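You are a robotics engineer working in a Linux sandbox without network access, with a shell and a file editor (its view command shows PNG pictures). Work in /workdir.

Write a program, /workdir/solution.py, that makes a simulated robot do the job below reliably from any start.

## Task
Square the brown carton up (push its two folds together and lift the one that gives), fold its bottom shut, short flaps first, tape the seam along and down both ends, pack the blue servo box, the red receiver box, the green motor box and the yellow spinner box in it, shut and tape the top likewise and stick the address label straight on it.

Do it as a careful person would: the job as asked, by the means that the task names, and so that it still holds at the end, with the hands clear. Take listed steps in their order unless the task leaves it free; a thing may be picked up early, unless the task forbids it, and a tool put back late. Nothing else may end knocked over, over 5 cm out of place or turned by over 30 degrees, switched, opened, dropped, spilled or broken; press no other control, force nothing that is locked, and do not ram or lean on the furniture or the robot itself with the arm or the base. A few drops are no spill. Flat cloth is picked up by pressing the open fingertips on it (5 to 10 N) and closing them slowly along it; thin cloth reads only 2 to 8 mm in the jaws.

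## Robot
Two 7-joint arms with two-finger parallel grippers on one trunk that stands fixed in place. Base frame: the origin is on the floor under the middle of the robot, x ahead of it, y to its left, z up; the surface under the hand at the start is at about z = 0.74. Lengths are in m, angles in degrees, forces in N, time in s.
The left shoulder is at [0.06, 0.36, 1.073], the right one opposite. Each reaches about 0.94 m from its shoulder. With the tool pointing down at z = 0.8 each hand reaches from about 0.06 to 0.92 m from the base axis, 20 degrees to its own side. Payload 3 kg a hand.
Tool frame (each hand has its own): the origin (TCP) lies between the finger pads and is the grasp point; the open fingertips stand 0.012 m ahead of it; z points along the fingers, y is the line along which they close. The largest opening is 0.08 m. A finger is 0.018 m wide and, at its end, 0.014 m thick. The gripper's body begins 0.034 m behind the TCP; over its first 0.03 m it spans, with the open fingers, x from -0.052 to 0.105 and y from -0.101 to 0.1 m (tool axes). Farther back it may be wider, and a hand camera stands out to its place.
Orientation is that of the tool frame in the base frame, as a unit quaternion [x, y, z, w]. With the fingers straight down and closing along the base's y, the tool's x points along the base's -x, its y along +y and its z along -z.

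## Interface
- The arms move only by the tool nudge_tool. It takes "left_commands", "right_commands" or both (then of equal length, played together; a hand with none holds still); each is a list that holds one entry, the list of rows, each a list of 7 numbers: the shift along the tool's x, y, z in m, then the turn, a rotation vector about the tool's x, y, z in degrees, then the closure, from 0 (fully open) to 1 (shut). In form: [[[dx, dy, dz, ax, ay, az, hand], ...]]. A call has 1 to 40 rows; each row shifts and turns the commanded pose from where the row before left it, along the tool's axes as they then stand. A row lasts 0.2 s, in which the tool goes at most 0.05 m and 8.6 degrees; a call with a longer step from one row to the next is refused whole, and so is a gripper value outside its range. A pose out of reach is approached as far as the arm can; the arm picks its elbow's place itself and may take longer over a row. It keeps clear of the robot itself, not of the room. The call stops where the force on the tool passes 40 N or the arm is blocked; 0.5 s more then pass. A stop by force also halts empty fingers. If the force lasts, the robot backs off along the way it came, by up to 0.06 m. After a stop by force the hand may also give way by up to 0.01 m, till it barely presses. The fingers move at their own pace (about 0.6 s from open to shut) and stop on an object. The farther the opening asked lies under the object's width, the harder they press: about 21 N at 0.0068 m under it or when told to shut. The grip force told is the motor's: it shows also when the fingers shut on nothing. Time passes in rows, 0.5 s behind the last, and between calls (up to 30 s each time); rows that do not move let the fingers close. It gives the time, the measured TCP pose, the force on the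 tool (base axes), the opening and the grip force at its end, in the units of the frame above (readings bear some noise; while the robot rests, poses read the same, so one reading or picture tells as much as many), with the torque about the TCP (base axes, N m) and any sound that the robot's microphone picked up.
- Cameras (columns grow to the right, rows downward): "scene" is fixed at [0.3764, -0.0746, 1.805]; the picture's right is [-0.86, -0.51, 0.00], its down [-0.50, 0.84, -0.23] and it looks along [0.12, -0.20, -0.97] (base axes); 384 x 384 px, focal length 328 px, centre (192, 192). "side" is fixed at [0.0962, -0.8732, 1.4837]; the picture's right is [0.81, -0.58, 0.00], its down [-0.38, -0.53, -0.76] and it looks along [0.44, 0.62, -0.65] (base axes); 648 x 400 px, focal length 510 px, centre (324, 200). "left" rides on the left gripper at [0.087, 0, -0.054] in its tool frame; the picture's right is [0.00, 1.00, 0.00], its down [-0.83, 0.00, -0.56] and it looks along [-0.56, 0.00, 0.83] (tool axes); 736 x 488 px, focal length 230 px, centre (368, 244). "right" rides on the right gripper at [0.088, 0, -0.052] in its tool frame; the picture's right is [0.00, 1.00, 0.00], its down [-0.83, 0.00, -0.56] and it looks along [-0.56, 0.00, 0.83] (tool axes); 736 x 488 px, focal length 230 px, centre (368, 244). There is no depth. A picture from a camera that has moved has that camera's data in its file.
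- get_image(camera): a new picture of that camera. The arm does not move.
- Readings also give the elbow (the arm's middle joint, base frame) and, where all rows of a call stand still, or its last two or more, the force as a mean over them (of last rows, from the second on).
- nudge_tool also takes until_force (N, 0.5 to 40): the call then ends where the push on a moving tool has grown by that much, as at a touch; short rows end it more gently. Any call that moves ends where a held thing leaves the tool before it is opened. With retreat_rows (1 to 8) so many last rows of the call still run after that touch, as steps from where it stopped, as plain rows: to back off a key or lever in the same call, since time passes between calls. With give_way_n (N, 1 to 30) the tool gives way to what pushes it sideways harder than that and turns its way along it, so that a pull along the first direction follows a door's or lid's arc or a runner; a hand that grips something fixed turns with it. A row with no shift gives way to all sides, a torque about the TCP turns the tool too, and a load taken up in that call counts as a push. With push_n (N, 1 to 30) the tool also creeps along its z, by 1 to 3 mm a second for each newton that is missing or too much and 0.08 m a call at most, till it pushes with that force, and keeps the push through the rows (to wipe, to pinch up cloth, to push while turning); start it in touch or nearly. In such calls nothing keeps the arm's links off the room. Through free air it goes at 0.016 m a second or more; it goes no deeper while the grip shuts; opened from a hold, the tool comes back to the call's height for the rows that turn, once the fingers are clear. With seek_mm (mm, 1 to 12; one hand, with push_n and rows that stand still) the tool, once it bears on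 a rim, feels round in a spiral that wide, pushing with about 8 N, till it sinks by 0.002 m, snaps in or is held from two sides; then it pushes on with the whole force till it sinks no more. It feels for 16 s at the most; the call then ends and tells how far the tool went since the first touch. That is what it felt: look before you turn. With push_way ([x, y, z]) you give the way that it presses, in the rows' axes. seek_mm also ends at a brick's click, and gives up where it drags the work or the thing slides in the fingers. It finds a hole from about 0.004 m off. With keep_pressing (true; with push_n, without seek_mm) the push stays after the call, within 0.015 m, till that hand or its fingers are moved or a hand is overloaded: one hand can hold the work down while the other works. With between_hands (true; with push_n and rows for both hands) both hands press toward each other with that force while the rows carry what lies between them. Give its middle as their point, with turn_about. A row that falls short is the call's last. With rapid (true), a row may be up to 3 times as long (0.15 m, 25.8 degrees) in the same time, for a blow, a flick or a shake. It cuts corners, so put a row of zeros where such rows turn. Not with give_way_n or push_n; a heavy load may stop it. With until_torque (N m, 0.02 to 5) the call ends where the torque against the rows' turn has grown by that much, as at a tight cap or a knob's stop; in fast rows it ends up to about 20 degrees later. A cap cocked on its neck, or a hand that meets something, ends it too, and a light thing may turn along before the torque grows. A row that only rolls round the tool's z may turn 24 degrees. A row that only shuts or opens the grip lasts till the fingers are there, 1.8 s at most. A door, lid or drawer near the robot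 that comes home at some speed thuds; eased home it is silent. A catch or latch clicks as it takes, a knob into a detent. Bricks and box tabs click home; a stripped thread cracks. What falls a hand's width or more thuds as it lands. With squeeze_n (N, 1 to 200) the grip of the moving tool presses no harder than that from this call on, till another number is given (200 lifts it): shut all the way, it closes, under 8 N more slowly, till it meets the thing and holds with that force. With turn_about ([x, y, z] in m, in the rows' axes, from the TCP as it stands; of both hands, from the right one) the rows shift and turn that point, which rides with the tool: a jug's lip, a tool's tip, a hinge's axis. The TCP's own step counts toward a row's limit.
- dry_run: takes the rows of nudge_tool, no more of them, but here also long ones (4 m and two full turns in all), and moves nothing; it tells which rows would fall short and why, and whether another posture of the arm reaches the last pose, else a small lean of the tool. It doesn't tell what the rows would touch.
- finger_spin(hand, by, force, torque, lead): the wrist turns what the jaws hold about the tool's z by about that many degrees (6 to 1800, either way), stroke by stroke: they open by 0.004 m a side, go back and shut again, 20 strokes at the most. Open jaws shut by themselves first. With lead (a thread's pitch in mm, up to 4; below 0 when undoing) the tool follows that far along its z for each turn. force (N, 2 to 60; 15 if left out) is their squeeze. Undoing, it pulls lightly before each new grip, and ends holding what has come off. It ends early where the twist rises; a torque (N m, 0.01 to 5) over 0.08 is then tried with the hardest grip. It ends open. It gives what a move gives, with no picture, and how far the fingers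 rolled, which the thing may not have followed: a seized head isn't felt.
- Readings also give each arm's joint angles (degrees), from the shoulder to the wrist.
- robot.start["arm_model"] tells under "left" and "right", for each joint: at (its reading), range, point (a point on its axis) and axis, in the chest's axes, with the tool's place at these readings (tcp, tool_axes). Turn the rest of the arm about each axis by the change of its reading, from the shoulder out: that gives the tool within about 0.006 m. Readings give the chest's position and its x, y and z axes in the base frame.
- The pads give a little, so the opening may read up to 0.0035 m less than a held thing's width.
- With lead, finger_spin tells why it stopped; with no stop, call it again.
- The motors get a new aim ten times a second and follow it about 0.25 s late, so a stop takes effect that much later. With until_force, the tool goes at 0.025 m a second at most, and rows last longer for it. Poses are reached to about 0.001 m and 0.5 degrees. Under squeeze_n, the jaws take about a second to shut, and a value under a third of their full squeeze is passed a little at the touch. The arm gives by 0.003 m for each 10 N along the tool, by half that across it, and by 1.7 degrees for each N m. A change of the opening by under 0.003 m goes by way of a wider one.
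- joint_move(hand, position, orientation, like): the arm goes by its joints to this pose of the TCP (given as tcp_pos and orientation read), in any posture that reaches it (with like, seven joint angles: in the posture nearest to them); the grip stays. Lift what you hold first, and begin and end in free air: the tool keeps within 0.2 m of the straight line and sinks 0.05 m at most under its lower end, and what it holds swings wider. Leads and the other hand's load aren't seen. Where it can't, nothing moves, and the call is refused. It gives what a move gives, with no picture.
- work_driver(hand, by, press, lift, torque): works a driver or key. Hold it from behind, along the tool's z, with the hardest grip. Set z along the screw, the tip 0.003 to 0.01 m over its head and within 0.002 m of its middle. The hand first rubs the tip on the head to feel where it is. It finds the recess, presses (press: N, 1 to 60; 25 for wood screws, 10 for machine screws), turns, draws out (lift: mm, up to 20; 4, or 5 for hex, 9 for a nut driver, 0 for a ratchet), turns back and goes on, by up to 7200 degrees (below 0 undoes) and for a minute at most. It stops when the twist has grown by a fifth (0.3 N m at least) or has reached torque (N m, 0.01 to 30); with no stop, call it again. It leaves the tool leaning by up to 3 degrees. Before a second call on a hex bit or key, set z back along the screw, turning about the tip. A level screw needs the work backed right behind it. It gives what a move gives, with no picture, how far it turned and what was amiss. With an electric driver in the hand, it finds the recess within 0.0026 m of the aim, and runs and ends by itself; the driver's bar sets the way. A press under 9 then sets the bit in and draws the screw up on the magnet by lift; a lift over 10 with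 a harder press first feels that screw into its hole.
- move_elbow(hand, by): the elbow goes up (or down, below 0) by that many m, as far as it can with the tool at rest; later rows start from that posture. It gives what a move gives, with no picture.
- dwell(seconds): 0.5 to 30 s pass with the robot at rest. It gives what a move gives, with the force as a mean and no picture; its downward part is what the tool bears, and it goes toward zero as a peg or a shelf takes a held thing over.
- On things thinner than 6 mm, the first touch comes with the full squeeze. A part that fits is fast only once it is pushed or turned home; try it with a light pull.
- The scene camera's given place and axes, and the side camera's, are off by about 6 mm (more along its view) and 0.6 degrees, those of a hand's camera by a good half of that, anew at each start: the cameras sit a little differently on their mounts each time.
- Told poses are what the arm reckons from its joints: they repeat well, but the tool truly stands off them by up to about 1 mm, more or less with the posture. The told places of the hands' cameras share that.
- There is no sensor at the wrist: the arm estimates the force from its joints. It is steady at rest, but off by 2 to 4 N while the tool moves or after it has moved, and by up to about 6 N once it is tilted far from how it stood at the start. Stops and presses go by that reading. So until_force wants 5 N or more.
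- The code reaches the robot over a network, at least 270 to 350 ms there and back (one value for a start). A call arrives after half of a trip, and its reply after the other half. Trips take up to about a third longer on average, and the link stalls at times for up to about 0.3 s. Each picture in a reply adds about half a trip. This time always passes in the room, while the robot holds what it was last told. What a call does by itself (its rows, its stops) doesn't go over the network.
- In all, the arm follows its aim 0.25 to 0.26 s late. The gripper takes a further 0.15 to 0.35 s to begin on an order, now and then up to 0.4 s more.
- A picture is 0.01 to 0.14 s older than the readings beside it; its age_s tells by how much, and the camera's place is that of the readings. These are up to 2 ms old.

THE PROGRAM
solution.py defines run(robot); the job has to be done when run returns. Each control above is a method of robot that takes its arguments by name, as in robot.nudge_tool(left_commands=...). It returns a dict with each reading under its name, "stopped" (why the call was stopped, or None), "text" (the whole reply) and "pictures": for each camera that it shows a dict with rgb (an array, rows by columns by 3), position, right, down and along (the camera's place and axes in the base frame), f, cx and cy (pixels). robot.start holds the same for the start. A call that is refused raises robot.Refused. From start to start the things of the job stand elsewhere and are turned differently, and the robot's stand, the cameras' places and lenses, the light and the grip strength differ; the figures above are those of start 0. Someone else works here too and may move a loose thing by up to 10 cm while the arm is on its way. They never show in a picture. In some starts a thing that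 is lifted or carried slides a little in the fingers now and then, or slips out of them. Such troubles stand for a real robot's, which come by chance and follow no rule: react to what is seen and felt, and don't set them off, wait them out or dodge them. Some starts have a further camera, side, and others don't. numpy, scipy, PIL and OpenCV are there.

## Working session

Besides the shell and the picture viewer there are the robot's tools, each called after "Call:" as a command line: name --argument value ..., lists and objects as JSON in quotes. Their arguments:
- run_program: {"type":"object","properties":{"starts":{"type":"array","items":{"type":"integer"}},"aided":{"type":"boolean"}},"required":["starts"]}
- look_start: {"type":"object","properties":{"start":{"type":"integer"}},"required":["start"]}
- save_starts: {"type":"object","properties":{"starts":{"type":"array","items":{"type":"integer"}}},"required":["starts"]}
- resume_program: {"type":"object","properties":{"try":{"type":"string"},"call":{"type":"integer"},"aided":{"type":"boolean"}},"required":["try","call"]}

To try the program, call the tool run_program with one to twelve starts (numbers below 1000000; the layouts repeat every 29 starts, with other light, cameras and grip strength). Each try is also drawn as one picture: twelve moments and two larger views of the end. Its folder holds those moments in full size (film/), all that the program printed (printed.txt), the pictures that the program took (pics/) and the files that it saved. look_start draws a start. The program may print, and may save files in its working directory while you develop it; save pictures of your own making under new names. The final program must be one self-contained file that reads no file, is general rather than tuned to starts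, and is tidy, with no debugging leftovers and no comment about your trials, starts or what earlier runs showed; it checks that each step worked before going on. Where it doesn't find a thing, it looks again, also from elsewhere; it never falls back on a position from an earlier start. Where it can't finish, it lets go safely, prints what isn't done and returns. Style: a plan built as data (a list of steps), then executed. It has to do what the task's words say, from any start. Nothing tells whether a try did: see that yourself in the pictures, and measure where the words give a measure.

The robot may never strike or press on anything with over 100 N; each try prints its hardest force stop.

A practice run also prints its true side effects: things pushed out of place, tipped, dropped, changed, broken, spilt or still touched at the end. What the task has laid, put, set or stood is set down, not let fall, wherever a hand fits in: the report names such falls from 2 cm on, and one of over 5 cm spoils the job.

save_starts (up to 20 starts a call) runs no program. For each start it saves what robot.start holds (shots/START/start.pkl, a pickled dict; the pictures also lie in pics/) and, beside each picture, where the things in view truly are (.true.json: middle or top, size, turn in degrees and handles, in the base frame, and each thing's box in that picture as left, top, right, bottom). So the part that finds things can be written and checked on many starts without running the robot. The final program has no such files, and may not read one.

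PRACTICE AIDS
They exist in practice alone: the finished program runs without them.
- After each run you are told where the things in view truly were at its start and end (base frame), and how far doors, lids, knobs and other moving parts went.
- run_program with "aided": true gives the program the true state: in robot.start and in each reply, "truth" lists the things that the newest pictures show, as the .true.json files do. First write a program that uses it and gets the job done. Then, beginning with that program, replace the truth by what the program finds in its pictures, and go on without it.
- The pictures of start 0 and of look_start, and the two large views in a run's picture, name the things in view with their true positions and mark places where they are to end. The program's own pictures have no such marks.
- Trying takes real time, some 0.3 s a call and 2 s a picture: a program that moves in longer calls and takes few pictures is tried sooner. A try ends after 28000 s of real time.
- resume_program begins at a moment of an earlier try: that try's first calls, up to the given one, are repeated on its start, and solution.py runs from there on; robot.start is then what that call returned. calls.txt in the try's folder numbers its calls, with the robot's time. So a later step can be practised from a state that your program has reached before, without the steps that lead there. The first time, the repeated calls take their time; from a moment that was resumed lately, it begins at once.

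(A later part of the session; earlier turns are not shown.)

```bash
cd /workdir; cat src/p5*.py; sed -n 1,330p src/p6*.py
```

```text
# ---------------------------------------------------------------- finding things

SURVEY = [
    (view((0.45, 0.02, 1.15), (0.72, -0.06, TABLE), 80), view((0.44, -0.5, 1.15), (0.66, -0.5, TABLE), 90)),
    (view((0.42, 0.08, 1.02), (0.78, -0.2, TABLE), 52), view((0.44, -0.62, 1.02), (0.82, -0.42, TABLE), 118)),
    (view((0.58, 0.06, 1.08), (0.64, 0.01, TABLE), 55), view((0.6, -0.6, 1.08), (0.65, -0.57, TABLE), 125)),
    (view((0.66, 0.13, 1.12), (0.66, -0.17, TABLE), 0), view((0.58, -0.66, 1.12), (0.58, -0.38, TABLE), 180)),
]
SITE_SPREAD = (0.02, 0.02, 20)


class Eyes:
    """The cameras on the hands."""

    def __init__(self, robot, arms):
        self.robot, self.arms = robot, arms
        self.mounts, self.casts = {hand: np.zeros(6) for hand in HANDS}, {}

    def look(self, *hands, hiding=True):
        """Pictures by these hands' cameras; what the other hand may cover is left out."""
        pictures = [Picture(hand, self.robot.get_image(camera=hand)["pictures"][hand], self.arms.width(hand), self.mounts[hand])
                    for hand in hands]
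        for picture in pictures if self.casts else ():
            other = HANDS[picture.hand == "left"]
            points = hand_points(self.arms.pose(other), self.arms.width(other))
            ahead = points[(points - picture.eye) @ picture.axes[:, 2] > 0.02]
            picture.hide([ahead] if hiding and len(ahead) else [])
            picture.balance(self.casts[picture.hand])
        return pictures

    def survey(self, ceiling):
        """Pictures of the whole table. The first survey also calibrates the cameras."""
        pictures = []
        self.arms.opening.update(left=0.08, right=0.08)
        for pair in SURVEY:
            self.arms.travel(ceiling, *pair)
            pictures += self.look(*HANDS)
        if not self.casts:
            self.mounts = calibrate(pictures)
            for picture in pictures:
                picture.correct(self.mounts[picture.hand])
            self.casts = {hand: table_cast([p for p in pictures if p.hand == hand]) for hand in HANDS}
            for picture in pictures:
                picture.balance(self.casts[picture.hand])
        return pictures

    def slide_of(self, picture, kind, corners, bend):
        """How a thing has slid in the right hand, as (x, z, turn about y), and the support.

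        Its corners are given in the tool's frame. It may also have bent or twisted about the axis bend.
        """
        p, R = self.arms.pose("right")

        def model(values):
            x, z, pitch, y, bent = values
            return [p + (corners @ (turn(Y, pitch) @ turn(bend, bent)).T + vec(x, y, z)) @ R.T]

        values, support = fit([picture], kind, model, np.zeros(5), (0.006, 0.005, 5, 0.001, 2), (24, 16, 12, 8, 5, 3, 3))
        return values[:3], support


def likeliest(candidates, enough=1.0):
    """Of (thing, support) pairs the best supported one, or the first that has enough."""
    best = None, -1.0
    for candidate in candidates:
        best = max(best, candidate, key=lambda entry: entry[1])
        if best[1] >= enough:
            break
    return best


def find(pictures, kind, pieces, yaws, region, turns=(0,), count=1, **options):
    """Fits of a rigid shape, each as (site, support)."""
    return [fit(pictures, kind, standing(lambda: pieces), site + Z * extra, SITE_SPREAD, **options)
            for site in search(pictures, kind, pieces, yaws, region, count) for extra in turns]


def find_gun(pictures, bench):
    pictures = [picture for picture in pictures if picture.hand == "right"]
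    region = bench.front + 0.05, bench.front + 0.65, -1.0, -0.35
    return likeliest(((Gun(site, side), support) for side in (1, -1)
                      for site, support in find(pictures, "gun", gun_shape(side), np.arange(-180, 180, 6), region, count=2)), 0.6)


def find_feeder(pictures, bench):
    """The feeder, at the site of its label."""
    region, fits = (bench.front + 0.1, bench.front + 0.6, -0.35, bench.mat), []
    for site, support in find(pictures, "dark", feeder_shape(), np.arange(-45, 46, 6), region, (-30, 0, 30), 3):
        site, more = find_label(pictures, site)
        fits.append((Feeder(site), (support + more) / 2))
    return likeliest(fits)


def find_flat(pictures, bench):
    site, support = find(pictures, "card", tube_shape(2), np.arange(-90, 90, 6), bench.area())[0]
    return Carton(site, None, [2]), support


def find_box(pictures, name, region, bases):
    """A box that stands on any of its faces, at one of these heights."""
    def fits(size, base):
        site, support = likeliest(find(pictures, name, box_shape(size, base), np.arange(0, 180, 15), region,
                                       range(0, 180, 30), 3, reaches=(6, 4, 3, 3)))
        return Box(site, size, base), support - 0.05 * (size != BOXES[name])

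    a, b, c = BOXES[name]
    return likeliest((fits(size, base) for base in bases for size in ((a, b, c), (c, b, a), (a, c, b))), 0.65)


def find_label(pictures, site, z=LABEL_Z - 0.001, leeway=1):
    """The label near a site, lying flat at a height."""
    return fit(pictures, "paper", standing(lambda: label_shape(z)), site, leeway * vec(0.004, 0.004, 2), np.repeat((6 * leeway, 4, 3), 2))


def tape_cover(pictures, carton):
    """The taped share of the seam, and of the upper part of the near and the far wall."""
    end, top = LENGTH + CARD, carton.top()

    def share(views, line):
        points = at(carton.site, line + vec(-0.055, -0.008, 0.008, 0.055)[:, None, None] * Y)
        browns = [sample([picture], "brown", points) for picture in views]
        return np.mean(np.max([np.min(b[1:3], axis=0) - np.mean(b[::3], axis=0) for b in browns], axis=0) > 0.13)

    walls = [share([p for p in pictures if side * (p.eye[0] - carton.site[0]) > end],
                   np.linspace((side * end, 0, top - 0.01), (side * end, 0, top - 0.035), 10)) for side in (-1, 1)]
    return [share(pictures, np.linspace((0.008 - end, 0, top), (end - 0.008, 0, top), 50)), *walls]


# ---------------------------------------------------------------- the job

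# Where the hands wait, and the arms' joint angles there; those with which the right arm handles the label.
PARK = {"left": (vec(0.35, 0.35, 1.1), DOWN), "right": (vec(0.45, -0.62, 1.1), DOWN)}
POSTURE = {"left": (0, -50, 0, 157, 0, 74, 0), "right": (-33, -15, 0, 130, 0, 65, -33)}
ELBOW_OUT = (-100, 36, 110, 150, -112, 35, 8)

# Opening the flat carton: the raised wall's angle and how far each hand pushes its fold in.
POP = [(0, 0.002), (6, 0.002), (6, 0.008), (12, 0.006), (18, 0.005), (24, 0.004), (30, 0.003)] + [(a, 0.002) for a in range(34, 91, 4)]

# The tape gun's way, in stretches. Each has the roller's stations as (x beyond the carton's end, z over its top, pitch),
# a pace, and perhaps the push (x, z) with which the carton should bear the roller at its end.
UP_FAR_END = [
    ([(0.03, 0.06, 100), (0.021, 0, 108), (0.019, -0.054, 112)], 0.015, None),
    ([(0.001, -0.038, 112)], 0.003, None),
    ([(0.001, -0.003, 112)], 0.006, None),
    ([(0.001, 0.012, 112), (0.002, 0.019, 108), (-0.006, 0.019, 97), (-0.008, 0.011, 95)], 0.003, (0, 2)),
    ([(-0.014, 0.008, 93)], 0.003, (0, 8)),
    ([(-0.034, 0.008, 89)], 0.005, (0, 8)),
    ([(-0.068, 0.008, 85)], 0.006, (0, 8)),
]
DOWN_NEAR_END = [
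    ([(-0.105, 0.008, 83)], 0.008, (0, 8)),
    ([(-0.062, 0.008, 80)], 0.008, (0, 8)),
    ([(-0.025, 0.008, 72), (0.002, 0.008, 62)], 0.008, None),
    ([(0.016, 0.008, 55), (0.015, -0.003, 20), (0.007, -0.005, 20)], 0.004, (-6, 0)),
    ([(0.007, -0.017, 20)], 0.004, (-6, 0)),
    ([(0.007, -0.044, 20)], 0.006, None),
    ([(0.018, -0.05, 25), (0.02, -0.05, 55), (0.064, -0.05, 55)], 0.005, None),
    ([(0.074, 0.05, 62)], 0.02, None),
]
GUN_STIFFNESS = 2000

# Where the left camera looks at the carton from, as (x, y, height over it); the right one stands opposite.
SIDE_VIEWS = (-0.08, 0.2, 0.17), (0.05, 0.22, 0.26)


class Roller:
    """Leads the held tape gun over the carton. Its slide along the handle is felt, its slide across is seen."""

    def __init__(self, arms, eyes, carton):
        self.arms, self.eyes, self.carton = arms, eyes, carton
        self.handle = (block(*GUN_HANDLE) - Z * GUN_Z - GUN_GRASP) @ DOWN
        self.slide, self.first, self.rest = np.zeros(3), np.zeros(3), None
        self.see_slide()
        self.first, self.slide = self.slide, np.zeros(3)

    def see_slide(self):
        require(self.arms.width("right") > 0.01, "the tape gun slipped out")
        slide, support = self.eyes.slide_of(*self.eyes.look("right"), "red", self.handle, Z)
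        if support > 0.5:
            self.slide[1:] = (slide - self.first)[1:]

    def run(self, stretches, end):
        arms, site, top = self.arms, self.carton.site, self.carton.top()
        for stations, pace, push in stretches:
            self.see_slide()
            way = placed(site, [taping(end * (LENGTH + x), top + z, pitch) for x, z, pitch in stations])
            arms.go("right", *(allow_for(self.slide, pose) for pose in way), pace=pace, degrees=3.5)
            self.rest = arms.force("right") if self.rest is None else self.rest
            if push:
                wanted = vec(push[0], 0, push[1])
                missing = (wanted - arms.force("right") + self.rest) @ unit(wanted)
                self.slide[0] = np.clip(self.slide[0] + missing / GUN_STIFFNESS, -0.02, 0.012)


class Job:
    def __init__(self, robot):
        self.arms = Arms(robot)
        self.eyes = Eyes(robot, self.arms)
        self.stages, self.sites, self.packed = stages(), {}, {}
        self.bench = self.carton = self.doubted = self.sought = self.gun_home = None
        self.laden, self.put_down = (), None

    # ---- getting about, and looking

    def ceiling(self):
        """The height at which a hand passes over everything."""
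        return max(TABLE + 0.115, np.vstack(self.carton.pieces())[:, 2].max() + 0.03) if self.carton else TABLE + 0.16

    def reach(self, site, left=None, right=None, opening=0.0):
        """Take the empty hands over everything to poses of a site's frame. A hand without a pose gets out of the way."""
        poses = {hand: pose for hand, pose in zip(HANDS, (left, right)) if pose and hand not in self.laden}
        self.arms.opening.update(dict.fromkeys(poses, opening))
        self.arms.travel(self.ceiling() + 0.1 * bool(self.laden), **{**PARK, **dict(zip(poses, placed(site, poses.values())))})
        self.arms.settle()

    def park(self, *hands):
        """Take empty hands to where they wait, and undo what their arms have wound up."""
        for hand in hands:
            with contextlib.suppress(OutOfReach):
                self.arms.travel(self.ceiling() + 0.06, **{hand: PARK[hand]}, tries=1)
            self.arms.take_posture(hand, PARK[hand], POSTURE[hand])

    def look_from(self, **views):
        self.reach((0, 0, 0), **{hand: within_reach(hand, pose) for hand, pose in views.items()}, opening=0.08)
        return self.eyes.look(*(hand for hand in views if hand not in self.laden))

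    def look_over(self, site, height, aside=0.13):
        """Two pictures of a place, by the nearer hand."""
        hand = "left" if site[1] > -0.22 else "right"
        views = placed((*site[:2], 0), [facing(-aside, y, height, TABLE) for y in (-0.05, 0.05)])
        return [picture for pose in views for picture in self.look_from(**{hand: pose})]

    def hidden(self, pictures, *things):
        for picture, thing in itertools.product(pictures, things):
            picture.hide(thing.pieces())
        return pictures

    def locate(self, name, pictures, finder, *hiding, enough=0.5):
        """Find a thing in the pictures, and look closer if they leave a doubt."""
        thing, support = finder(self.hidden(pictures, *hiding))
        if support < enough:
            closer = self.hidden(self.look_over(thing.site, max(self.ceiling() + 0.1, 1.0)), *hiding)
            thing, support = likeliest([(thing, min(support, 0.4)), finder(closer), finder(pictures + closer)])
        require(support > 0.35, f"the {name} isn't found")
        return thing

    def take_stock(self):
        """Find everything that is still on the table."""
        pictures = self.eyes.survey(self.ceiling())
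        bench = self.bench = self.bench or Bench(*table_edges(pictures), leaflet_foot(pictures))
        self.carton = self.carton or self.locate("carton", pictures, lambda seen: find_flat(seen, bench))
        bench.feeder = bench.feeder or self.locate("label", pictures, lambda seen: find_feeder(seen, bench))
        tall = [self.carton] * (self.carton.middle is not None)
        bench.gun = self.locate("tape gun", pictures, lambda seen: find_gun(seen, bench), *tall)
        for name in BOXES:
            if name not in self.packed:
                self.locate_box(name, self.hidden(pictures, bench.gun))

    def locate_box(self, name, pictures):
        """A box stands on the table, unless it has fallen into the carton or onto something."""
        bench, (x, y, _) = self.bench, self.carton.site
        box, support = find_box(pictures, name, bench.area(), [TABLE])
        if support < 0.5 and self.carton.middle == ON_BOTTOM:
            bases = [FLOOR] + [other.base + other.size[2] for other in self.packed.values()]
            inside, more = find_box(self.look_over(self.carton.site, 1.04, 0.04), name, (x - 0.1, x + 0.1, y - 0.07, y + 0.07), bases)
            if more > max(support, 0.25):
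                self.packed[name] = inside
                bench.boxes.pop(name, None)
                return
        strayed = name == self.sought or (name in bench.boxes and math.dist(box.site[:2], bench.boxes[name].site[:2]) > 0.012)
        if support < 0.5 or strayed:
            bases, region = TABLE + vec(0, 0.02, 0.04, 0.075, 0.115), np.add(bench.area(), (-0.02, 0, 0, 0.05))
            box = self.locate(f"{name} box", pictures, lambda seen: find_box(seen, name, region, bases), bench.gun, enough=1.1)
        bench.boxes[name] = box

    def see_carton(self):
        """Look at the carton from two sides and take its site and angles from the pictures, which are given back."""
        corners, pictures = np.vstack(self.carton.pieces()), []
        middle, top = (corners.min(axis=0) + corners.max(axis=0)) / 2, corners[:, 2].max()
        for x, y, above in SIDE_VIEWS:
            height, target = max(top, TABLE + 0.1) + above, max(top - 0.04, TABLE)
            pair = placed((*middle[:2], 0), [facing(x, y, height, target), facing(-x, -y, height, target)])
            pictures += self.look_from(**dict(zip(HANDS, pair)))
            carton, support = self.carton.seek(pictures)
            if support > 0.52 and len(pictures) > 1:
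                break
        require(support > 0.4, "the carton isn't found")
        self.carton = carton
        return pictures

    def confirm_carton(self, *hands):
        """A last look from close by; gives the carton's site. A doubt that a full look has cleared isn't raised again."""
        carton, doubted = self.carton, self.doubted
        found, support = carton.fitted(self.eyes.look(*hands), carton.values(), 4, reaches=(20, 12, 8, 5, 4, 3))
        if support > 0.4 and gap(found.site, carton.site) < 0.019:
            return found.site
        self.doubted = carton.site
        require(doubted is not None and gap(doubted, carton.site) < 0.005, "the carton seems to have moved")
        return carton.site

    # ---- the boxes

    def home_in(self, name, hand, kind, shape, site, pose_at, distances):
        """Bring a hand nearer to a thing in stages, with a look at each. Gives the thing's site."""
        for distance in distances:
            seen, support = fit(self.eyes.look(hand), kind, standing(lambda: shape), site, (0.006, 0.006, 5))
            require(support > 0.2 and gap(seen, site) < 0.016, f"the {name} isn't where it was")
            site = seen
            self.arms.go(hand, backed(pose_at(site), distance), **({"pace": 0.03} if distance else {"until_force": 10}))
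        require(np.linalg.norm(self.arms.pose(hand)[0] - pose_at(site)[0]) < 0.005, f"the hand met something at the {name}")
        return site

    def pick(self, name, grasp):
        """Take a box up. Gives its corners in the tool's frame. A grasp that fails is remembered as a miss."""
        arms, box, hand = self.arms, self.bench.boxes[name], grasp.hand
        self.sought = name
        self.bench.misses.append((hand, box.pose(grasp, grasp.askew)))
        self.reach((0, 0, 0), **{hand: backed(box.pose(grasp, grasp.askew), 0.075)}, opening=box.opening(grasp))
        box.site = self.home_in(f"{name} box", hand, name, box_shape(box.size, box.base), box.site,
                                lambda site: Box(site, box.size, box.base).pose(grasp, grasp.askew), (0.03, 0))
        require(abs(arms.grip(hand, 0) - box.width(grasp) + 0.0015) < 0.005, f"the {name} box isn't gripped")
        self.bench.misses.pop()
        pose = arms.aim[hand]
        self.laden, self.put_down = (hand,), lambda: self.put_back(hand, pose)
        arms.go(hand, moved(backed(pose, 0.04), Z * 0.005), pace=0.02)
        p, R = box.pose(grasp)
        return (box.corners() - p) @ R

    def bring(self, name, hand, pose):
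        """Carry a box over everything to the hand's pose."""
        self.arms.travel(self.ceiling() + self.bench.boxes[name].size[2] - 0.004, **{hand: pose})
        require(self.arms.width(hand) > 0.01, f"the {name} box slipped out")

    def set_down(self, hand, pose):
        """Lower the box from over the pose till it stands, and let it go."""
        arms = self.arms
        arms.go(hand, moved(pose, Z * 0.025), pace=0.025)
        arms.go(hand, moved(pose, Z * -0.002), until_force=8, pace=0.005)
        width = arms.width(hand)
        arms.grip(hand, min(width + 0.012, 0.08) if width > 0.01 else 0.06)
        self.laden, self.put_down = (), None
        arms.shift(hand, Z * 0.06, pace=0.015)

    def put_back(self, hand, pose):
        if self.arms.width(hand) > 0.01:
            self.arms.travel(self.ceiling() + 0.05, **{hand: moved(pose, Z * 0.04)})
            self.set_down(hand, pose)

    def put_aside(self, name, busy, carton):
        """Move a box out of the busy points, to where it can be taken from beside the carton's solids."""
        bench, box = self.bench, self.bench.boxes[name]
        grasp = bench.best_grasp(box, bench.solids(name) + self.carton.solids())
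        there = bench.spot_for(name, grasp, busy, carton)
        pose = standing_on(self.pick(name, grasp), there.pose(grasp)[1], there)
        self.bring(name, grasp.hand, moved(pose, Z * 0.045))
        self.set_down(grasp.hand, pose)
        self.check_box(name, grasp.hand, there)
        bench.boxes[name] = there

    def check_box(self, name, hand, there):
        shape = box_shape(there.size, there.base)
        site, support = fit(self.eyes.look(hand), name, standing(lambda: shape), there.site, (0.006, 0.006, 5))
        require(support > 0.22 and gap(site, there.site) < 0.025, f"the {name} box doesn't stand where it was put")
        there.site, self.sought = site, None

    def choose_sites(self):
        """Where to work. Gives the points that the work takes up."""
        self.sites = {name: stage.best_site(self.bench) for name, stage in self.stages.items() if name != "label"}
        lying, site = self.stages["lying"], self.carton.site
        if lying.cost(self.bench, site) < lying.cost(self.bench, self.sites["lying"]) + 0.03:
            self.sites["lying"] = site
        swept = [at(between_site, filled(tube_shape(2))) for between_site in self.bench.slide(site, self.sites["lying"])]
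        return thinned(np.vstack([at(site, self.stages[name].points) for name, site in self.sites.items()] + swept))

    def make_room(self):
        """Put aside the boxes that are in the way of the work, or couldn't be got at beside the open carton."""
        if self.carton.angles[0] > 15:
            return
        bench, busy = self.bench, self.choose_sites()
        carton = Carton(self.sites["top up"], ON_BOTTOM, (-45, -20, -75, -75)).solids()
        waiting = [name for name, box in bench.boxes.items() if clearance(busy, box.solids()) < ELBOW_ROOM
                   or bench.packing_grasp(box, bench.solids(name) + carton).shortfall > 0.004]
        while waiting:
            name = min(waiting, key=lambda n: bench.best_grasp(bench.boxes[n], bench.solids(n)).shortfall)
            waiting.remove(name)
            self.put_aside(name, busy, carton)

    def slot(self, box, grasp, side):
        """The box as it would stand at one side of the carton, on the floor or on a packed one; the hand's orientation."""
        offset = side * max(0.032, box.size[grasp.quarter % 2] / 2 + 0.004)
        site = beside(self.carton.site, 0, offset, -90 * (side + grasp.quarter))
        column = Box(site, (*box.size[:2], 0.2)).solids()
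        tops = [other.base + other.size[2] for other in self.packed.values() if clearance(filled([other.corners()]), column) < -0.006]
        there = Box(site, box.size, max([FLOOR] + tops))
        return there, there.pose(grasp._replace(tilt=PACKING_TILTS[0]))[1]

    def pack(self, name):
        if name in self.packed:
            return
        arms, bench, carton = self.arms, self.bench, self.carton.solids()
        if bench.packing_grasp(bench.boxes[name], bench.solids(name) + carton).shortfall > 0.005:
            self.put_aside(name, at(self.carton.site, self.stages["top up"].points), carton)
        box = bench.boxes[name]
        grasp = bench.packing_grasp(box, bench.solids(name) + carton)
        side, corners = min((1, -1), key=lambda side: self.slot(box, grasp, side)[0].base), self.pick(name, grasp)
        there, R = self.slot(box, grasp, side)
        self.bring(name, "right", (vec(*there.site[:2], 1.0), R))
        self.carton.site = self.confirm_carton("right")
        there, R = self.slot(box, grasp, side)
        pose = standing_on(corners, R, there)
        arms.go("right", moved(pose, Z * (0.92 - pose[0][2])))
        self.set_down("right", pose)
        arms.go("right", moved(pose, Z * (1.0 - pose[0][2])))
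        self.check_box(name, "right", there)
        self.packed[name] = there
        del bench.boxes[name]

    # ---- the carton

    def slide_carton(self):
        """Draw the flat carton under two fingertips to the place where it is opened."""
        self.see_carton()
        arms, start, goal = self.arms, self.carton.site, self.sites["lying"]
        if gap(start, goal) < 0.012 or self.carton.angles[0] > 15:
            return
        self.reach(start, right=on_flat(0.07), opening=0.08)
        self.confirm_carton("right")
        arms.move(right=placed(start, [on_flat(0.015)]))
        arms.move(right=placed(start, [on_flat(-0.004)]), pace=0.004)
        arms.move(right=[placed(site, [on_flat(-0.004)])[0] for site in self.bench.slide(start, goal)], pace=0.012, degrees=3)
        arms.shift("right", Z * 0.03, pace=0.01)
        self.carton.site = goal
        self.see_carton()
        require(gap(self.carton.site, goal) < 0.02, "the flat carton didn't follow the fingers")

    def square_up(self):
        """Push the folds together, lift the right one, and bend the carton on so that it springs back square."""
        arms, site, angle = self.arms, self.carton.site, self.carton.angles[0]
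        stations = [(backstop(inward, np.interp(a, (30, 60), (8, 28))), lifter(a, inward)) for a, inward in POP if a >= min(angle - 6, 72)]
        outside = [moved(pose, Y * 0.014 * side) for pose, side in zip(stations[0], (1, -1))]
        self.reach(site, *(moved(pose, Z * 0.1) for pose in outside))
        self.confirm_carton(*HANDS)
        arms.pair(site, [[moved(pose, Z * 0.008) for pose in outside]], pace=0.02)
        rest = arms.force("right")
        arms.pair(site, [outside] + stations[:3], pace=0.0025)
        if stations[3:]:
            arms.pair(site, stations[3:], pace=0.006, degrees=3)
        site = self.carton.site = beside(site, 0, -SQUARING_SHIFT)
        arms.move(right=placed(site, [bender(106, 0, 12, 0.003), bender(106, 0)]), pace=0.003, degrees=3)
        for sink in (0.003, 0.006, 0.009):
            arms.move(right=placed(site, [bender(108, -sink)]), pace=0.003)
            if (arms.force("right") - rest)[2] > 7:
                break
        arms.shift("left", at((0, 0, site[2]), (0, 0.03, 0.06)), at((0, 0, site[2]), (0, 0.1, 0.2)), pace=0.02)
        arms.move(right=placed(site, [bender(a, -sink) for a in ramp(110, 128, 2.5)]))
        arms.move(right=placed(site, [bender(a, -sink) for a in ramp(129, 137, 1)]), until_force=10)
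```

```bash
cd /workdir; sed -n 331,700p src/p6*.py; cat src/p7*.py
```

```text
        arms.wait(2)
        back = [bender(a, np.interp(a, (70, 100, 130), (0.008, 0.005, 0))) for a in ramp(129, 70, 3)]
        arms.move(right=placed(site, back + [moved(back[-1], vec(0, -0.05, 0.05))]))
        self.carton.angles[0] = 88
        self.see_carton()
        require(abs(self.carton.angles[0] - 90) < 8, "the carton isn't square")

    def stand_up(self):
        """Take the carton between both hands and tip it onto its top flaps."""
        if self.carton.middle is not None:
            return
        arms, (x, y, _) = self.arms, self.sites["bottom up"]
        site, goal = beside(self.carton.site, 0, -0.108 * cos(self.carton.angles[0])), vec(x, y, 0)
        z, half = TABLE + 0.108, LENGTH - 0.0017
        self.reach(site, *clamp(z + 0.12, LENGTH + 0.03, 35, 0))
        self.confirm_carton(*HANDS)
        arms.pair(site, [clamp(z, LENGTH + 0.03, 35, 0), clamp(z, LENGTH + 0.007, 35, 0)], pace=0.025)
        arms.pair(site, [clamp(z, half, 35, 0)], pace=0.004)
        arms.pair(site, [clamp(z + 0.03, half, 35, 0), clamp(z + 0.1, half, 10, 0)], pace=0.01, degrees=3)
        self.carry([(between_site, clamp(z + 0.1, half, 10, roll, roll / 6000))
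                    for between_site, roll in zip(np.linspace(site, goal, 19), np.linspace(0, 90, 19))])
        arms.pair(goal, [clamp(ON_FLAPS + 0.02, half, 15, 90, 0.015)], pace=0.012)
        arms.pair(goal, [clamp(ON_FLAPS, out, 15, 90, 0.015) for out in (half, LENGTH + 0.007, LENGTH + 0.04)], pace=0.004)
        self.carton = Carton((x, y, 90), ON_FLAPS, (0, 0, 0, 0))
        self.see_carton()

    def carry(self, stations, **options):
        """Move both hands, with the carton between them, through (site, pair of poses in its frame)."""
        self.laden, self.put_down = HANDS, self.lower_carton
        self.arms.move(*zip(*(placed(site, pair) for site, pair in stations)), **options)
        self.laden, self.put_down = (), None

    def lower_carton(self):
        self.arms.move(*([moved(self.arms.aim[hand], Z * -0.13)] for hand in HANDS), until_force=6)

    def fold_bottom_short_flaps(self):
        arms, site = self.arms, self.carton.site
        self.reach(site, *on_short_flaps(-25, 0.08), opening=0.08)
        self.confirm_carton(*HANDS)
        arms.pair(site, [on_short_flaps(a) for a in [*ramp(-25, 90, 10), *ramp(95, 155, 5)]])
        arms.wait(4)
        arms.pair(site, [on_short_flaps(a) for a in ramp(150, 60, 5)] + [on_short_flaps(60, 0.1)])
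        self.carton.angles[:2] = 85
        self.see_carton()
        require(min(self.carton.angles[:2]) > 60, "the short flaps didn't stay down")

    def turn_lengthwise(self):
        """Pinch a long flap and turn the carton, so that its seam will point away from the robot."""
        arms, site, goal = self.arms, self.carton.site, self.sites["bottom up"]
        if abs(site[2] - goal[2]) < 12:
            return
        self.reach(site, right=pinching(0.07), opening=0.04)
        self.confirm_carton("right")
        arms.move(right=placed(site, [pinching(0)]), pace=0.02)
        require(arms.grip("right", 0) > 0.0008, "the long flap isn't gripped")
        way = [placed(between_site, [pinching(0.004)])[0] for between_site in np.linspace(site, goal, 19)]
        arms.move(right=way + placed(goal, [pinching(0)]), pace=0.015)
        arms.grip("right", 0.032)
        arms.shift("right", Z * 0.06)
        self.carton.site = goal
        self.see_carton()
        require(abs(self.carton.site[2] - goal[2]) < 12, "the carton didn't turn")

    def shut_long_flaps(self, x=0.0):
        """Press one long flap down with each hand, so far beyond the carton's middle. Gives the site of that place."""
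        site, middle, first = beside(self.carton.site, x, 0), self.carton.middle, min(*self.carton.angles[2:], 45) - 18
        outside = [moved(pose, Y * 0.012 * side) for pose, side in zip(on_long_flaps(middle, first), (1, -1))]
        self.reach(site, *(moved(pose, Z * 0.08) for pose in outside))
        self.confirm_carton(*HANDS)
        self.arms.pair(site, [outside] + [on_long_flaps(middle, a) for a in ramp(first, 95, 5)], pace=0.03)
        return site

    def fold_long_flaps(self):
        site, middle = self.shut_long_flaps(), self.carton.middle
        self.arms.wait(6)
        way = [on_long_flaps(middle, a) for a in ramp(90, 30, 5)]
        self.arms.pair(site, way + [[moved(pose, Z * 0.06) for pose in way[-1]]])
        self.carton.angles[2:] = 45
        self.see_carton()
        require(min(self.carton.angles[2:]) > 25, "the long flaps didn't stay down")

    def shift_carton(self, stage, extra=lambda sites: 0):
        """If the carton stands badly for the next work, take it between both hands to a better site."""
        arms, stage, site = self.arms, self.stages[stage], self.carton.site
        goal = stage.best_site(self.bench, extra)
        if stage.cost(self.bench, site) + extra(site[None]) < stage.cost(self.bench, goal) + extra(goal[None]) + 0.035:
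            return
        z, half = self.carton.middle + 0.015, WIDTH - 0.0012
        self.reach(site, *clamp(z + 0.15, WIDTH + 0.05, 40, 90))
        self.confirm_carton(*HANDS)
        arms.pair(site, [clamp(z + 0.02, WIDTH + 0.03, 28, 90), clamp(z, WIDTH + 0.008, 28, 90)], pace=0.025)
        arms.pair(site, [clamp(z, half, 28, 90), clamp(z + 0.004, half, 28, 90)], pace=0.003)
        self.carry([(between_site, clamp(z + 0.004, half, 28, 90)) for between_site in np.linspace(site, goal, 6)], pace=0.008, degrees=2)
        arms.pair(goal, [clamp(z, half, 28, 90), clamp(z, WIDTH + 0.008, 28, 90)], pace=0.003)
        arms.pair(goal, [clamp(z + 0.02, WIDTH + 0.04, 28, 90), clamp(z + 0.15, WIDTH + 0.05, 45, 90)], pace=0.025)
        self.carton.site = goal
        self.see_carton()

    def turn_over(self):
        if self.carton.middle == ON_BOTTOM:
            return
        arms, site, goal = self.arms, self.carton.site, self.sites["top up"]
        z, end, half = ON_FLAPS - 0.015, ON_BOTTOM + 0.0155, WIDTH - 0.0012
        self.reach(site, *clamp(z + 0.2, WIDTH + 0.08, 70, 0))
        arms.pair(site, [clamp(z + 0.2, WIDTH + 0.08, 40, -45), clamp(z + 0.15, WIDTH + 0.04, 35, -90)])
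        self.confirm_carton(*HANDS)
        arms.pair(site, [clamp(z, WIDTH + 0.022, 35, -90), clamp(z, WIDTH + 0.007, 35, -90)], pace=0.025)
        arms.pair(site, [clamp(z, half, 35, -90)], pace=0.004)
        arms.pair(site, [clamp(z + 0.03, half, 35, -90), clamp(z + 0.11, half, 10, -90)], pace=0.01, degrees=3)
        self.carry([(between_site, clamp(z + 0.11, half, 10, roll))
                    for between_site, roll in zip(np.linspace(site, goal, 29), np.linspace(-90, 90, 29))])
        arms.pair(goal, [clamp(end + 0.08, half, 28, 90), clamp(end + 0.01, half, 28, 90)], pace=0.01, degrees=3)
        arms.pair(goal, [clamp(end, half, 28, 90), clamp(end, WIDTH + 0.007, 28, 90)], pace=0.004)
        arms.pair(goal, [clamp(end + 0.02, WIDTH + 0.04, 28, 90), clamp(end + 0.2, WIDTH + 0.06, 50, 90)], pace=0.02)
        self.carton = Carton(goal, ON_BOTTOM, (0, 0, 0, 0))
        self.see_carton()

    def spread_long_flaps(self):
        """Bend the long flaps outward, to make way for the hand."""
        arms, site = self.arms, self.carton.site
        first = max(self.carton.angles[2:]) + 8
        self.reach(site, *(moved(pose, Z * 0.06) for pose in in_long_flaps(first, 0.004)))
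        self.confirm_carton(*HANDS)
        arms.pair(site, [in_long_flaps(first, 0.004)] + [in_long_flaps(a) for a in ramp(first, -125, 5)], pace=0.02)
        arms.wait(2)
        arms.pair(site, [in_long_flaps(a) for a in ramp(-115, -55, 10)] + [[moved(pose, Z * 0.08) for pose in in_long_flaps(-55)]])
        self.carton.angles[2:] = -60
        self.see_carton()
        require(max(self.carton.angles[2:]) < -40, "the long flaps didn't stay spread")

    def bend_short_flaps(self, folding, ends, hold):
        """Top up: the left hand holds the carton down while the right one bends each short flap to its angle."""
        arms, site = self.arms, self.carton.site
        self.reach(site, left=on_rim(0.09), opening=0 if folding else 0.08)
        self.confirm_carton("left")
        arms.move(left=placed(site, [on_rim(0.008)]), pace=0.02)
        arms.move(left=placed(site, [on_rim(-0.007)]), pace=0.004)
        arms.opening["right"] = 0
        for inward, angle, end in zip((X, -X), self.carton.angles, ends):
            first = angle - 10 if folding else angle + 6
            start = on_short_flap(inward, first, folding, 0.005)
            arms.travel(self.ceiling(), right=placed(site, [moved(start, Z * 0.04)])[0])
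            arms.move(right=placed(site, [start] + [on_short_flap(inward, a, folding) for a in ramp(first, end, 5)]), pace=0.02)
            arms.wait(hold)
            back = [on_short_flap(inward, a, folding) for a in ramp(end, 85 if folding else -15, 7)]
            arms.move(right=placed(site, back + [moved(back[-1], Z * 0.06)]))
        arms.move(left=placed(site, [on_rim(0.04)]), pace=0.02)

    def spread_short_flaps(self):
        self.bend_short_flaps(False, (-75, -25), 0.5)
        self.carton.angles[:2] = -35, -10
        self.see_carton()
        require(max(self.carton.angles[:2]) < 3, "the short flaps didn't stay spread")

    def fold_top_short_flaps(self):
        self.see_carton()
        self.bend_short_flaps(True, (155, 155), 4)
        self.carton.angles[:2] = 88
        self.see_carton()
        require(min(self.carton.angles[:2]) > 60, "the short flaps didn't stay down")

    # ---- tape and label

    def grip_gun(self, pose):
        """Close the right hand on the gun's handle, at this pose of the gun's frame."""
        arms, gun = self.arms, self.bench.gun
        arms.opening["right"] = 0.056
        arms.travel(self.ceiling(), right=placed(gun.site, [moved(pose, Z * 0.16)])[0])
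        gun.site = self.home_in("tape gun", "right", "gun", gun_shape(gun.side), gun.site, lambda site: placed(site, [pose])[0], (0.06, 0))
        require(abs(arms.grip("right", 0) - 0.021) < 0.006, "the tape gun isn't gripped")

    def turn_gun_over(self):
        """The gun lies on its wrong side: raise it by the end of its handle, and lay it down the other way."""
        arms, bench = self.arms, self.bench
        goal = bench.spot_for_gun(self.carton.solids())
        self.grip_gun(by_gun_end(-1, 0))
        raising = placed(bench.gun.site, [by_gun_end(-1, angle) for angle in ramp(0, 90, 6)])
        arms.go("right", *(within_reach("right", pose, -0.01) for pose in raising), pace=0.012)
        arms.travel(TABLE + 0.29, right=placed(goal, [by_gun_end(1, 90, 0.015)])[0], pace=0.02, degrees=5)
        arms.go("right", *placed(goal, [by_gun_end(1, angle, -0.001) for angle in ramp(90, 0, 6)]), pace=0.012)
        arms.grip("right", 0.056)
        arms.shift("right", Z * 0.1, pace=0.02)
        bench.gun = self.locate("tape gun", self.look_over(goal, 1.05), lambda seen: find_gun(seen, bench), self.carton)
        require(bench.gun.side > 0, "the tape gun still lies on its wrong side")

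    def take_gun(self):
        self.grip_gun(ON_GUN)
        self.gun_home = self.gun_home or Gun(self.bench.gun.site)
        self.laden, self.put_down = ("right",), self.return_gun
        roller = Roller(self.arms, self.eyes, self.carton)
        self.arms.shift("right", Z * 0.03, pace=0.006)
        self.arms.shift("right", Z * 0.22, pace=0.03)
        return roller

    def return_gun(self):
        arms, rest = self.arms, placed(self.gun_home.site, [ON_GUN])[0]
        if arms.width("right") < 0.01:
            return
        arms.sweep("right", moved(arms.aim["right"], Z * lack(1.15, arms.aim["right"][0][2])), pace=0.03)
        arms.sweep("right", (vec(0.42, -0.55, 1.15), arms.aim["right"][1]), pace=0.03)
        arms.sweep("right", moved(rest, Z * 0.25), pace=0.03, degrees=6)
        arms.go("right", moved(rest, Z * 0.03), pace=0.03)
        arms.go("right", rest, pace=0.005, until_force=10)
        require(arms.width("right") > 0.01, "the tape gun slipped out")
        arms.grip("right", 0.056)
        self.bench.gun, self.gun_home, self.laden, self.put_down = self.gun_home, None, (), None
        arms.shift("right", Z * 0.15, pace=0.015)

    def tape(self, stage):
        """The left hand holds the flaps shut; the gun runs up the far end, along the seam and down the near end."""
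        arms, top = self.arms, self.carton.top()
        if self.bench.gun.side < 0:
            self.reach((0, 0, 0))
            self.turn_gun_over()
        if min(self.carton.angles[2:]) > 70 and self.is_taped():
            if self.gun_home:
                self.take_gun()
                self.return_gun()
            return
        self.shift_carton(stage)
        site = self.carton.site
        self.shut_long_flaps(0.065)
        arms.shift("left", Z * 0.009)
        arms.opening["left"] = 0.024
        arms.move(left=placed(site, [over_seam(top, 0.007)]), pace=0.012)
        arms.move(left=placed(site, [over_seam(top, -0.005)]), pace=0.004)
        arms.shift("right", Z * 0.03)
        self.carton.angles[:] = 90
        self.park("right")
        roller = self.take_gun()
        arms.sweep("right", placed(site, [taping(LENGTH + 0.035, top + 0.11, 100)])[0], pace=0.03, degrees=5)
        roller.run(UP_FAR_END, 1)
        arms.move(left=placed(site, [over_seam(top, 0.045), moved(over_seam(top, 0.065), Y * 0.08)]), pace=0.02)
        arms.opening["left"] = 0
        arms.move(left=placed(site, [beside_seam(top, 0.05, 0.03), beside_seam(top, 0.01)]), pace=0.02)
        arms.move(left=placed(site, [beside_seam(top, -0.005)]), pace=0.005)
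        roller.run(DOWN_NEAR_END, -1)
        arms.move(left=placed(site, [beside_seam(top, 0.03, 0.02), beside_seam(top, 0.15, 0.15)]), pace=0.02)
        self.return_gun()
        self.see_carton()
        require(self.is_taped(), "the tape doesn't cover the seam and both ends")

    def is_taped(self):
        views = zip(HANDS, placed(self.carton.site, at_ends(self.carton.top())))
        seam, *ends = tape_cover([self.look_from(**{hand: pose})[0] for hand, pose in views], self.carton)
        return seam > 0.9 and min(ends) > 0.75

    def take_label(self):
        arms, feeder = self.arms, self.bench.feeder
        hand = np.vstack([hand_points(pose, 0.03) for pose in placed(feeder.site, [at_label(ahead, 0.008) for ahead in (0, -0.025)])])
        self.shift_carton("label", lambda sites: np.array([
            12 * lack(0.008, clearance(hand, Carton(site, ON_BOTTOM, (90,) * 4).solids()[:1])) for site in sites]))
        self.park(*HANDS)
        hover = placed(feeder.site, [at_label(-0.03, 0.09)])[0]
        arms.take_posture("right", (vec(0.55, -0.4, 1.1), hover[1]), ELBOW_OUT)
        arms.opening["right"] = 0.032
        arms.travel(self.ceiling(), right=hover)
        site, support = find_label(self.eyes.look("right"), feeder.site)
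        require(support > 0.4, "the label isn't on its feeder")
        arms.move(right=placed(site, [at_label(-0.025, 0.006)]), pace=0.02)
        arms.move(right=placed(site, [at_label(0, 0.006), at_label(0, 0.002)]), pace=0.005)
        arms.grip("right", 0)
        arms.move(right=placed(site, [at_label(-0.003, 0.02)]), pace=0.004)
        arms.move(right=placed(site, [at_label(-0.01, 0.1)]), pace=0.008)
        require(find_label(self.eyes.look("right"), site)[1] < 0.6, "the label didn't come off its feeder")
        self.laden = ("right",)

    def stick_label(self):
        """Lay the label down from its far end on; the left fingers hold it while the right ones let go."""
        if not self.laden:
            return
        arms, site = self.arms, self.carton.site
        arms.travel(TABLE + 0.28, right=placed(site, [moved(laying(51), Z * 0.1)])[0], pace=0.025, degrees=6)
        self.confirm_carton("right")
        arms.move(right=placed(site, [moved(laying(51), Z * 0.04)]), pace=0.015)
        arms.travel(self.ceiling(), left=placed(site, [at_held_label()])[0])
        slide, support = self.eyes.slide_of(*self.eyes.look("left", hiding=False), "paper", HELD_LABEL, X)
        require(support > 0.2, "the label isn't in the fingers")
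        slide *= np.abs(slide / (0.004, 0.004, 2)).max() > 1

        def lay(poses, **options):
            arms.go("right", *(allow_for(slide, pose) for pose in placed(site, poses)), **options)

        lay([moved(laying(51), Z * 0.04)])
        lay([laying(a) for a in ramp(51, 13, 6)], pace=0.005)
        self.laden, arms.opening["left"] = (), 0
        arms.travel(self.ceiling(), left=placed(site, [moved(on_label(0.015, 0.05), Y * 0.1)])[0])
        arms.move(left=placed(site, [on_label(0.015, 0.03)]), pace=0.02)
        arms.move(left=placed(site, [on_label(0.015, -0.003)]), pace=0.005)
        arms.grip("right", 0.012)
        lay([moved(laying(13, 50), vec(-0.028, 0, 0.008))], pace=0.002, degrees=3)
        lay([moved(laying(13, 50), vec(-0.035, 0, 0.06))], pace=0.008)
        arms.move(left=placed(site, [on_label(0.015, 0.025)]), pace=0.006)
        self.park("right")

    def press_label(self):
        """Press the label on, from its far end to its near one, and see that it lies flat and straight."""
        site = self.carton.site
        self.reach(site, left=on_label(0.05, 0.03))
        self.arms.move(left=placed(site, [on_label(along, up) for along in (0.05, 0.08, 0.1) for up in (0.025, -0.003, 0.025)]), pace=0.006)
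        pictures = self.see_carton()
        label, support = find_label(pictures, beside(self.carton.site, LABEL_END[0] - LABEL[0] / 2, LABEL_END[1]), LABEL_END[2], 3)
        require(support > 0.5, "the label doesn't lie flat on the carton")
        require(abs(label[2] - self.carton.site[2]) < 6, "the label is askew")

    # ---- after a setback, and at the end

    def clear_hands(self):
        self.reach((0, 0, 0))

    def draw_off(self, hands):
        arms = self.arms
        for hand in hands:
            if arms.opening[hand] == 0:
                arms.grip(hand, min(arms.width(hand) + 0.012, 0.08))
            with contextlib.suppress(OutOfReach):
                arms.go(hand, moved(backed(arms.aim[hand], 0.025), Z * 0.015), pace=0.01)
        self.park(*hands)

    def let_go(self):
        """Draw the hands off the work, and put down what they hold, unless it is the label."""
        laden = self.laden
        self.arms.wait(1)
        self.draw_off([hand for hand in HANDS if hand not in laden])
        if self.put_down:
            self.put_down()
            self.laden, self.put_down = (), None
            self.draw_off(laden)

    def recover(self):
        """Let go, and look at everything anew."""
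        self.let_go()
        if self.carton:
            self.see_carton()
        if self.carton and not self.laden:
            self.take_stock()


# After a setback, the work goes back by so many steps.
Step = namedtuple("Step", "name action arguments back", defaults=((), 0))

PLAN = [
    Step("find the things", Job.take_stock),
    Step("make room", Job.make_room),
    Step("bring the flat carton into reach", Job.slide_carton, back=1),
    Step("square the carton up", Job.square_up, back=2),
    Step("stand it bottom up", Job.stand_up),
    Step("fold the bottom's short flaps", Job.fold_bottom_short_flaps),
    Step("turn it lengthwise", Job.turn_lengthwise),
    Step("fold the bottom's long flaps", Job.fold_long_flaps),
    Step("tape the bottom", Job.tape, ["bottom up"]),
    Step("turn the carton over", Job.turn_over),
    Step("spread the top's long flaps", Job.spread_long_flaps),
    Step("spread the top's short flaps", Job.spread_short_flaps),
    Step("pack the blue servo box", Job.pack, ["blue"]),
    Step("pack the red receiver box", Job.pack, ["red"]),
    Step("pack the green motor box", Job.pack, ["green"]),
    Step("pack the yellow spinner box", Job.pack, ["yellow"]),
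    Step("fold the top's short flaps", Job.fold_top_short_flaps),
    Step("fold the top's long flaps", Job.fold_long_flaps),
    Step("tape the top", Job.tape, ["top up"]),
    Step("take the label", Job.take_label),
    Step("stick the label on", Job.stick_label),
    Step("press it on", Job.press_label),
    Step("clear the hands", Job.clear_hands),
]
ATTEMPTS = 5


def attempt(robot, name, action, *arguments):
    """Tells whether the action went through."""
    try:
        action(*arguments)
        return True
    except (Trouble, robot.Refused, ValueError) as trouble:
        print(f"While trying to {name}: {trouble}")
        return False


def run(robot):
    job, index, settled, setbacks = Job(robot), 0, True, [0] * len(PLAN)
    while index < len(PLAN) and max(setbacks) < ATTEMPTS:
        step = PLAN[index]
        if not settled:
            settled = attempt(robot, "find the things again", job.recover)
            setbacks[index] += not settled
        elif attempt(robot, step.name, step.action, job, *step.arguments):
            index += 1
        else:
            setbacks[index] += 1
            index, settled = index - step.back, False
    if index < len(PLAN):
        attempt(robot, "let go", job.let_go)
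        print("Not done: " + "; ".join(step.name for step in PLAN[index:]))
    else:
        print("The carton is packed, taped and labelled.")
```

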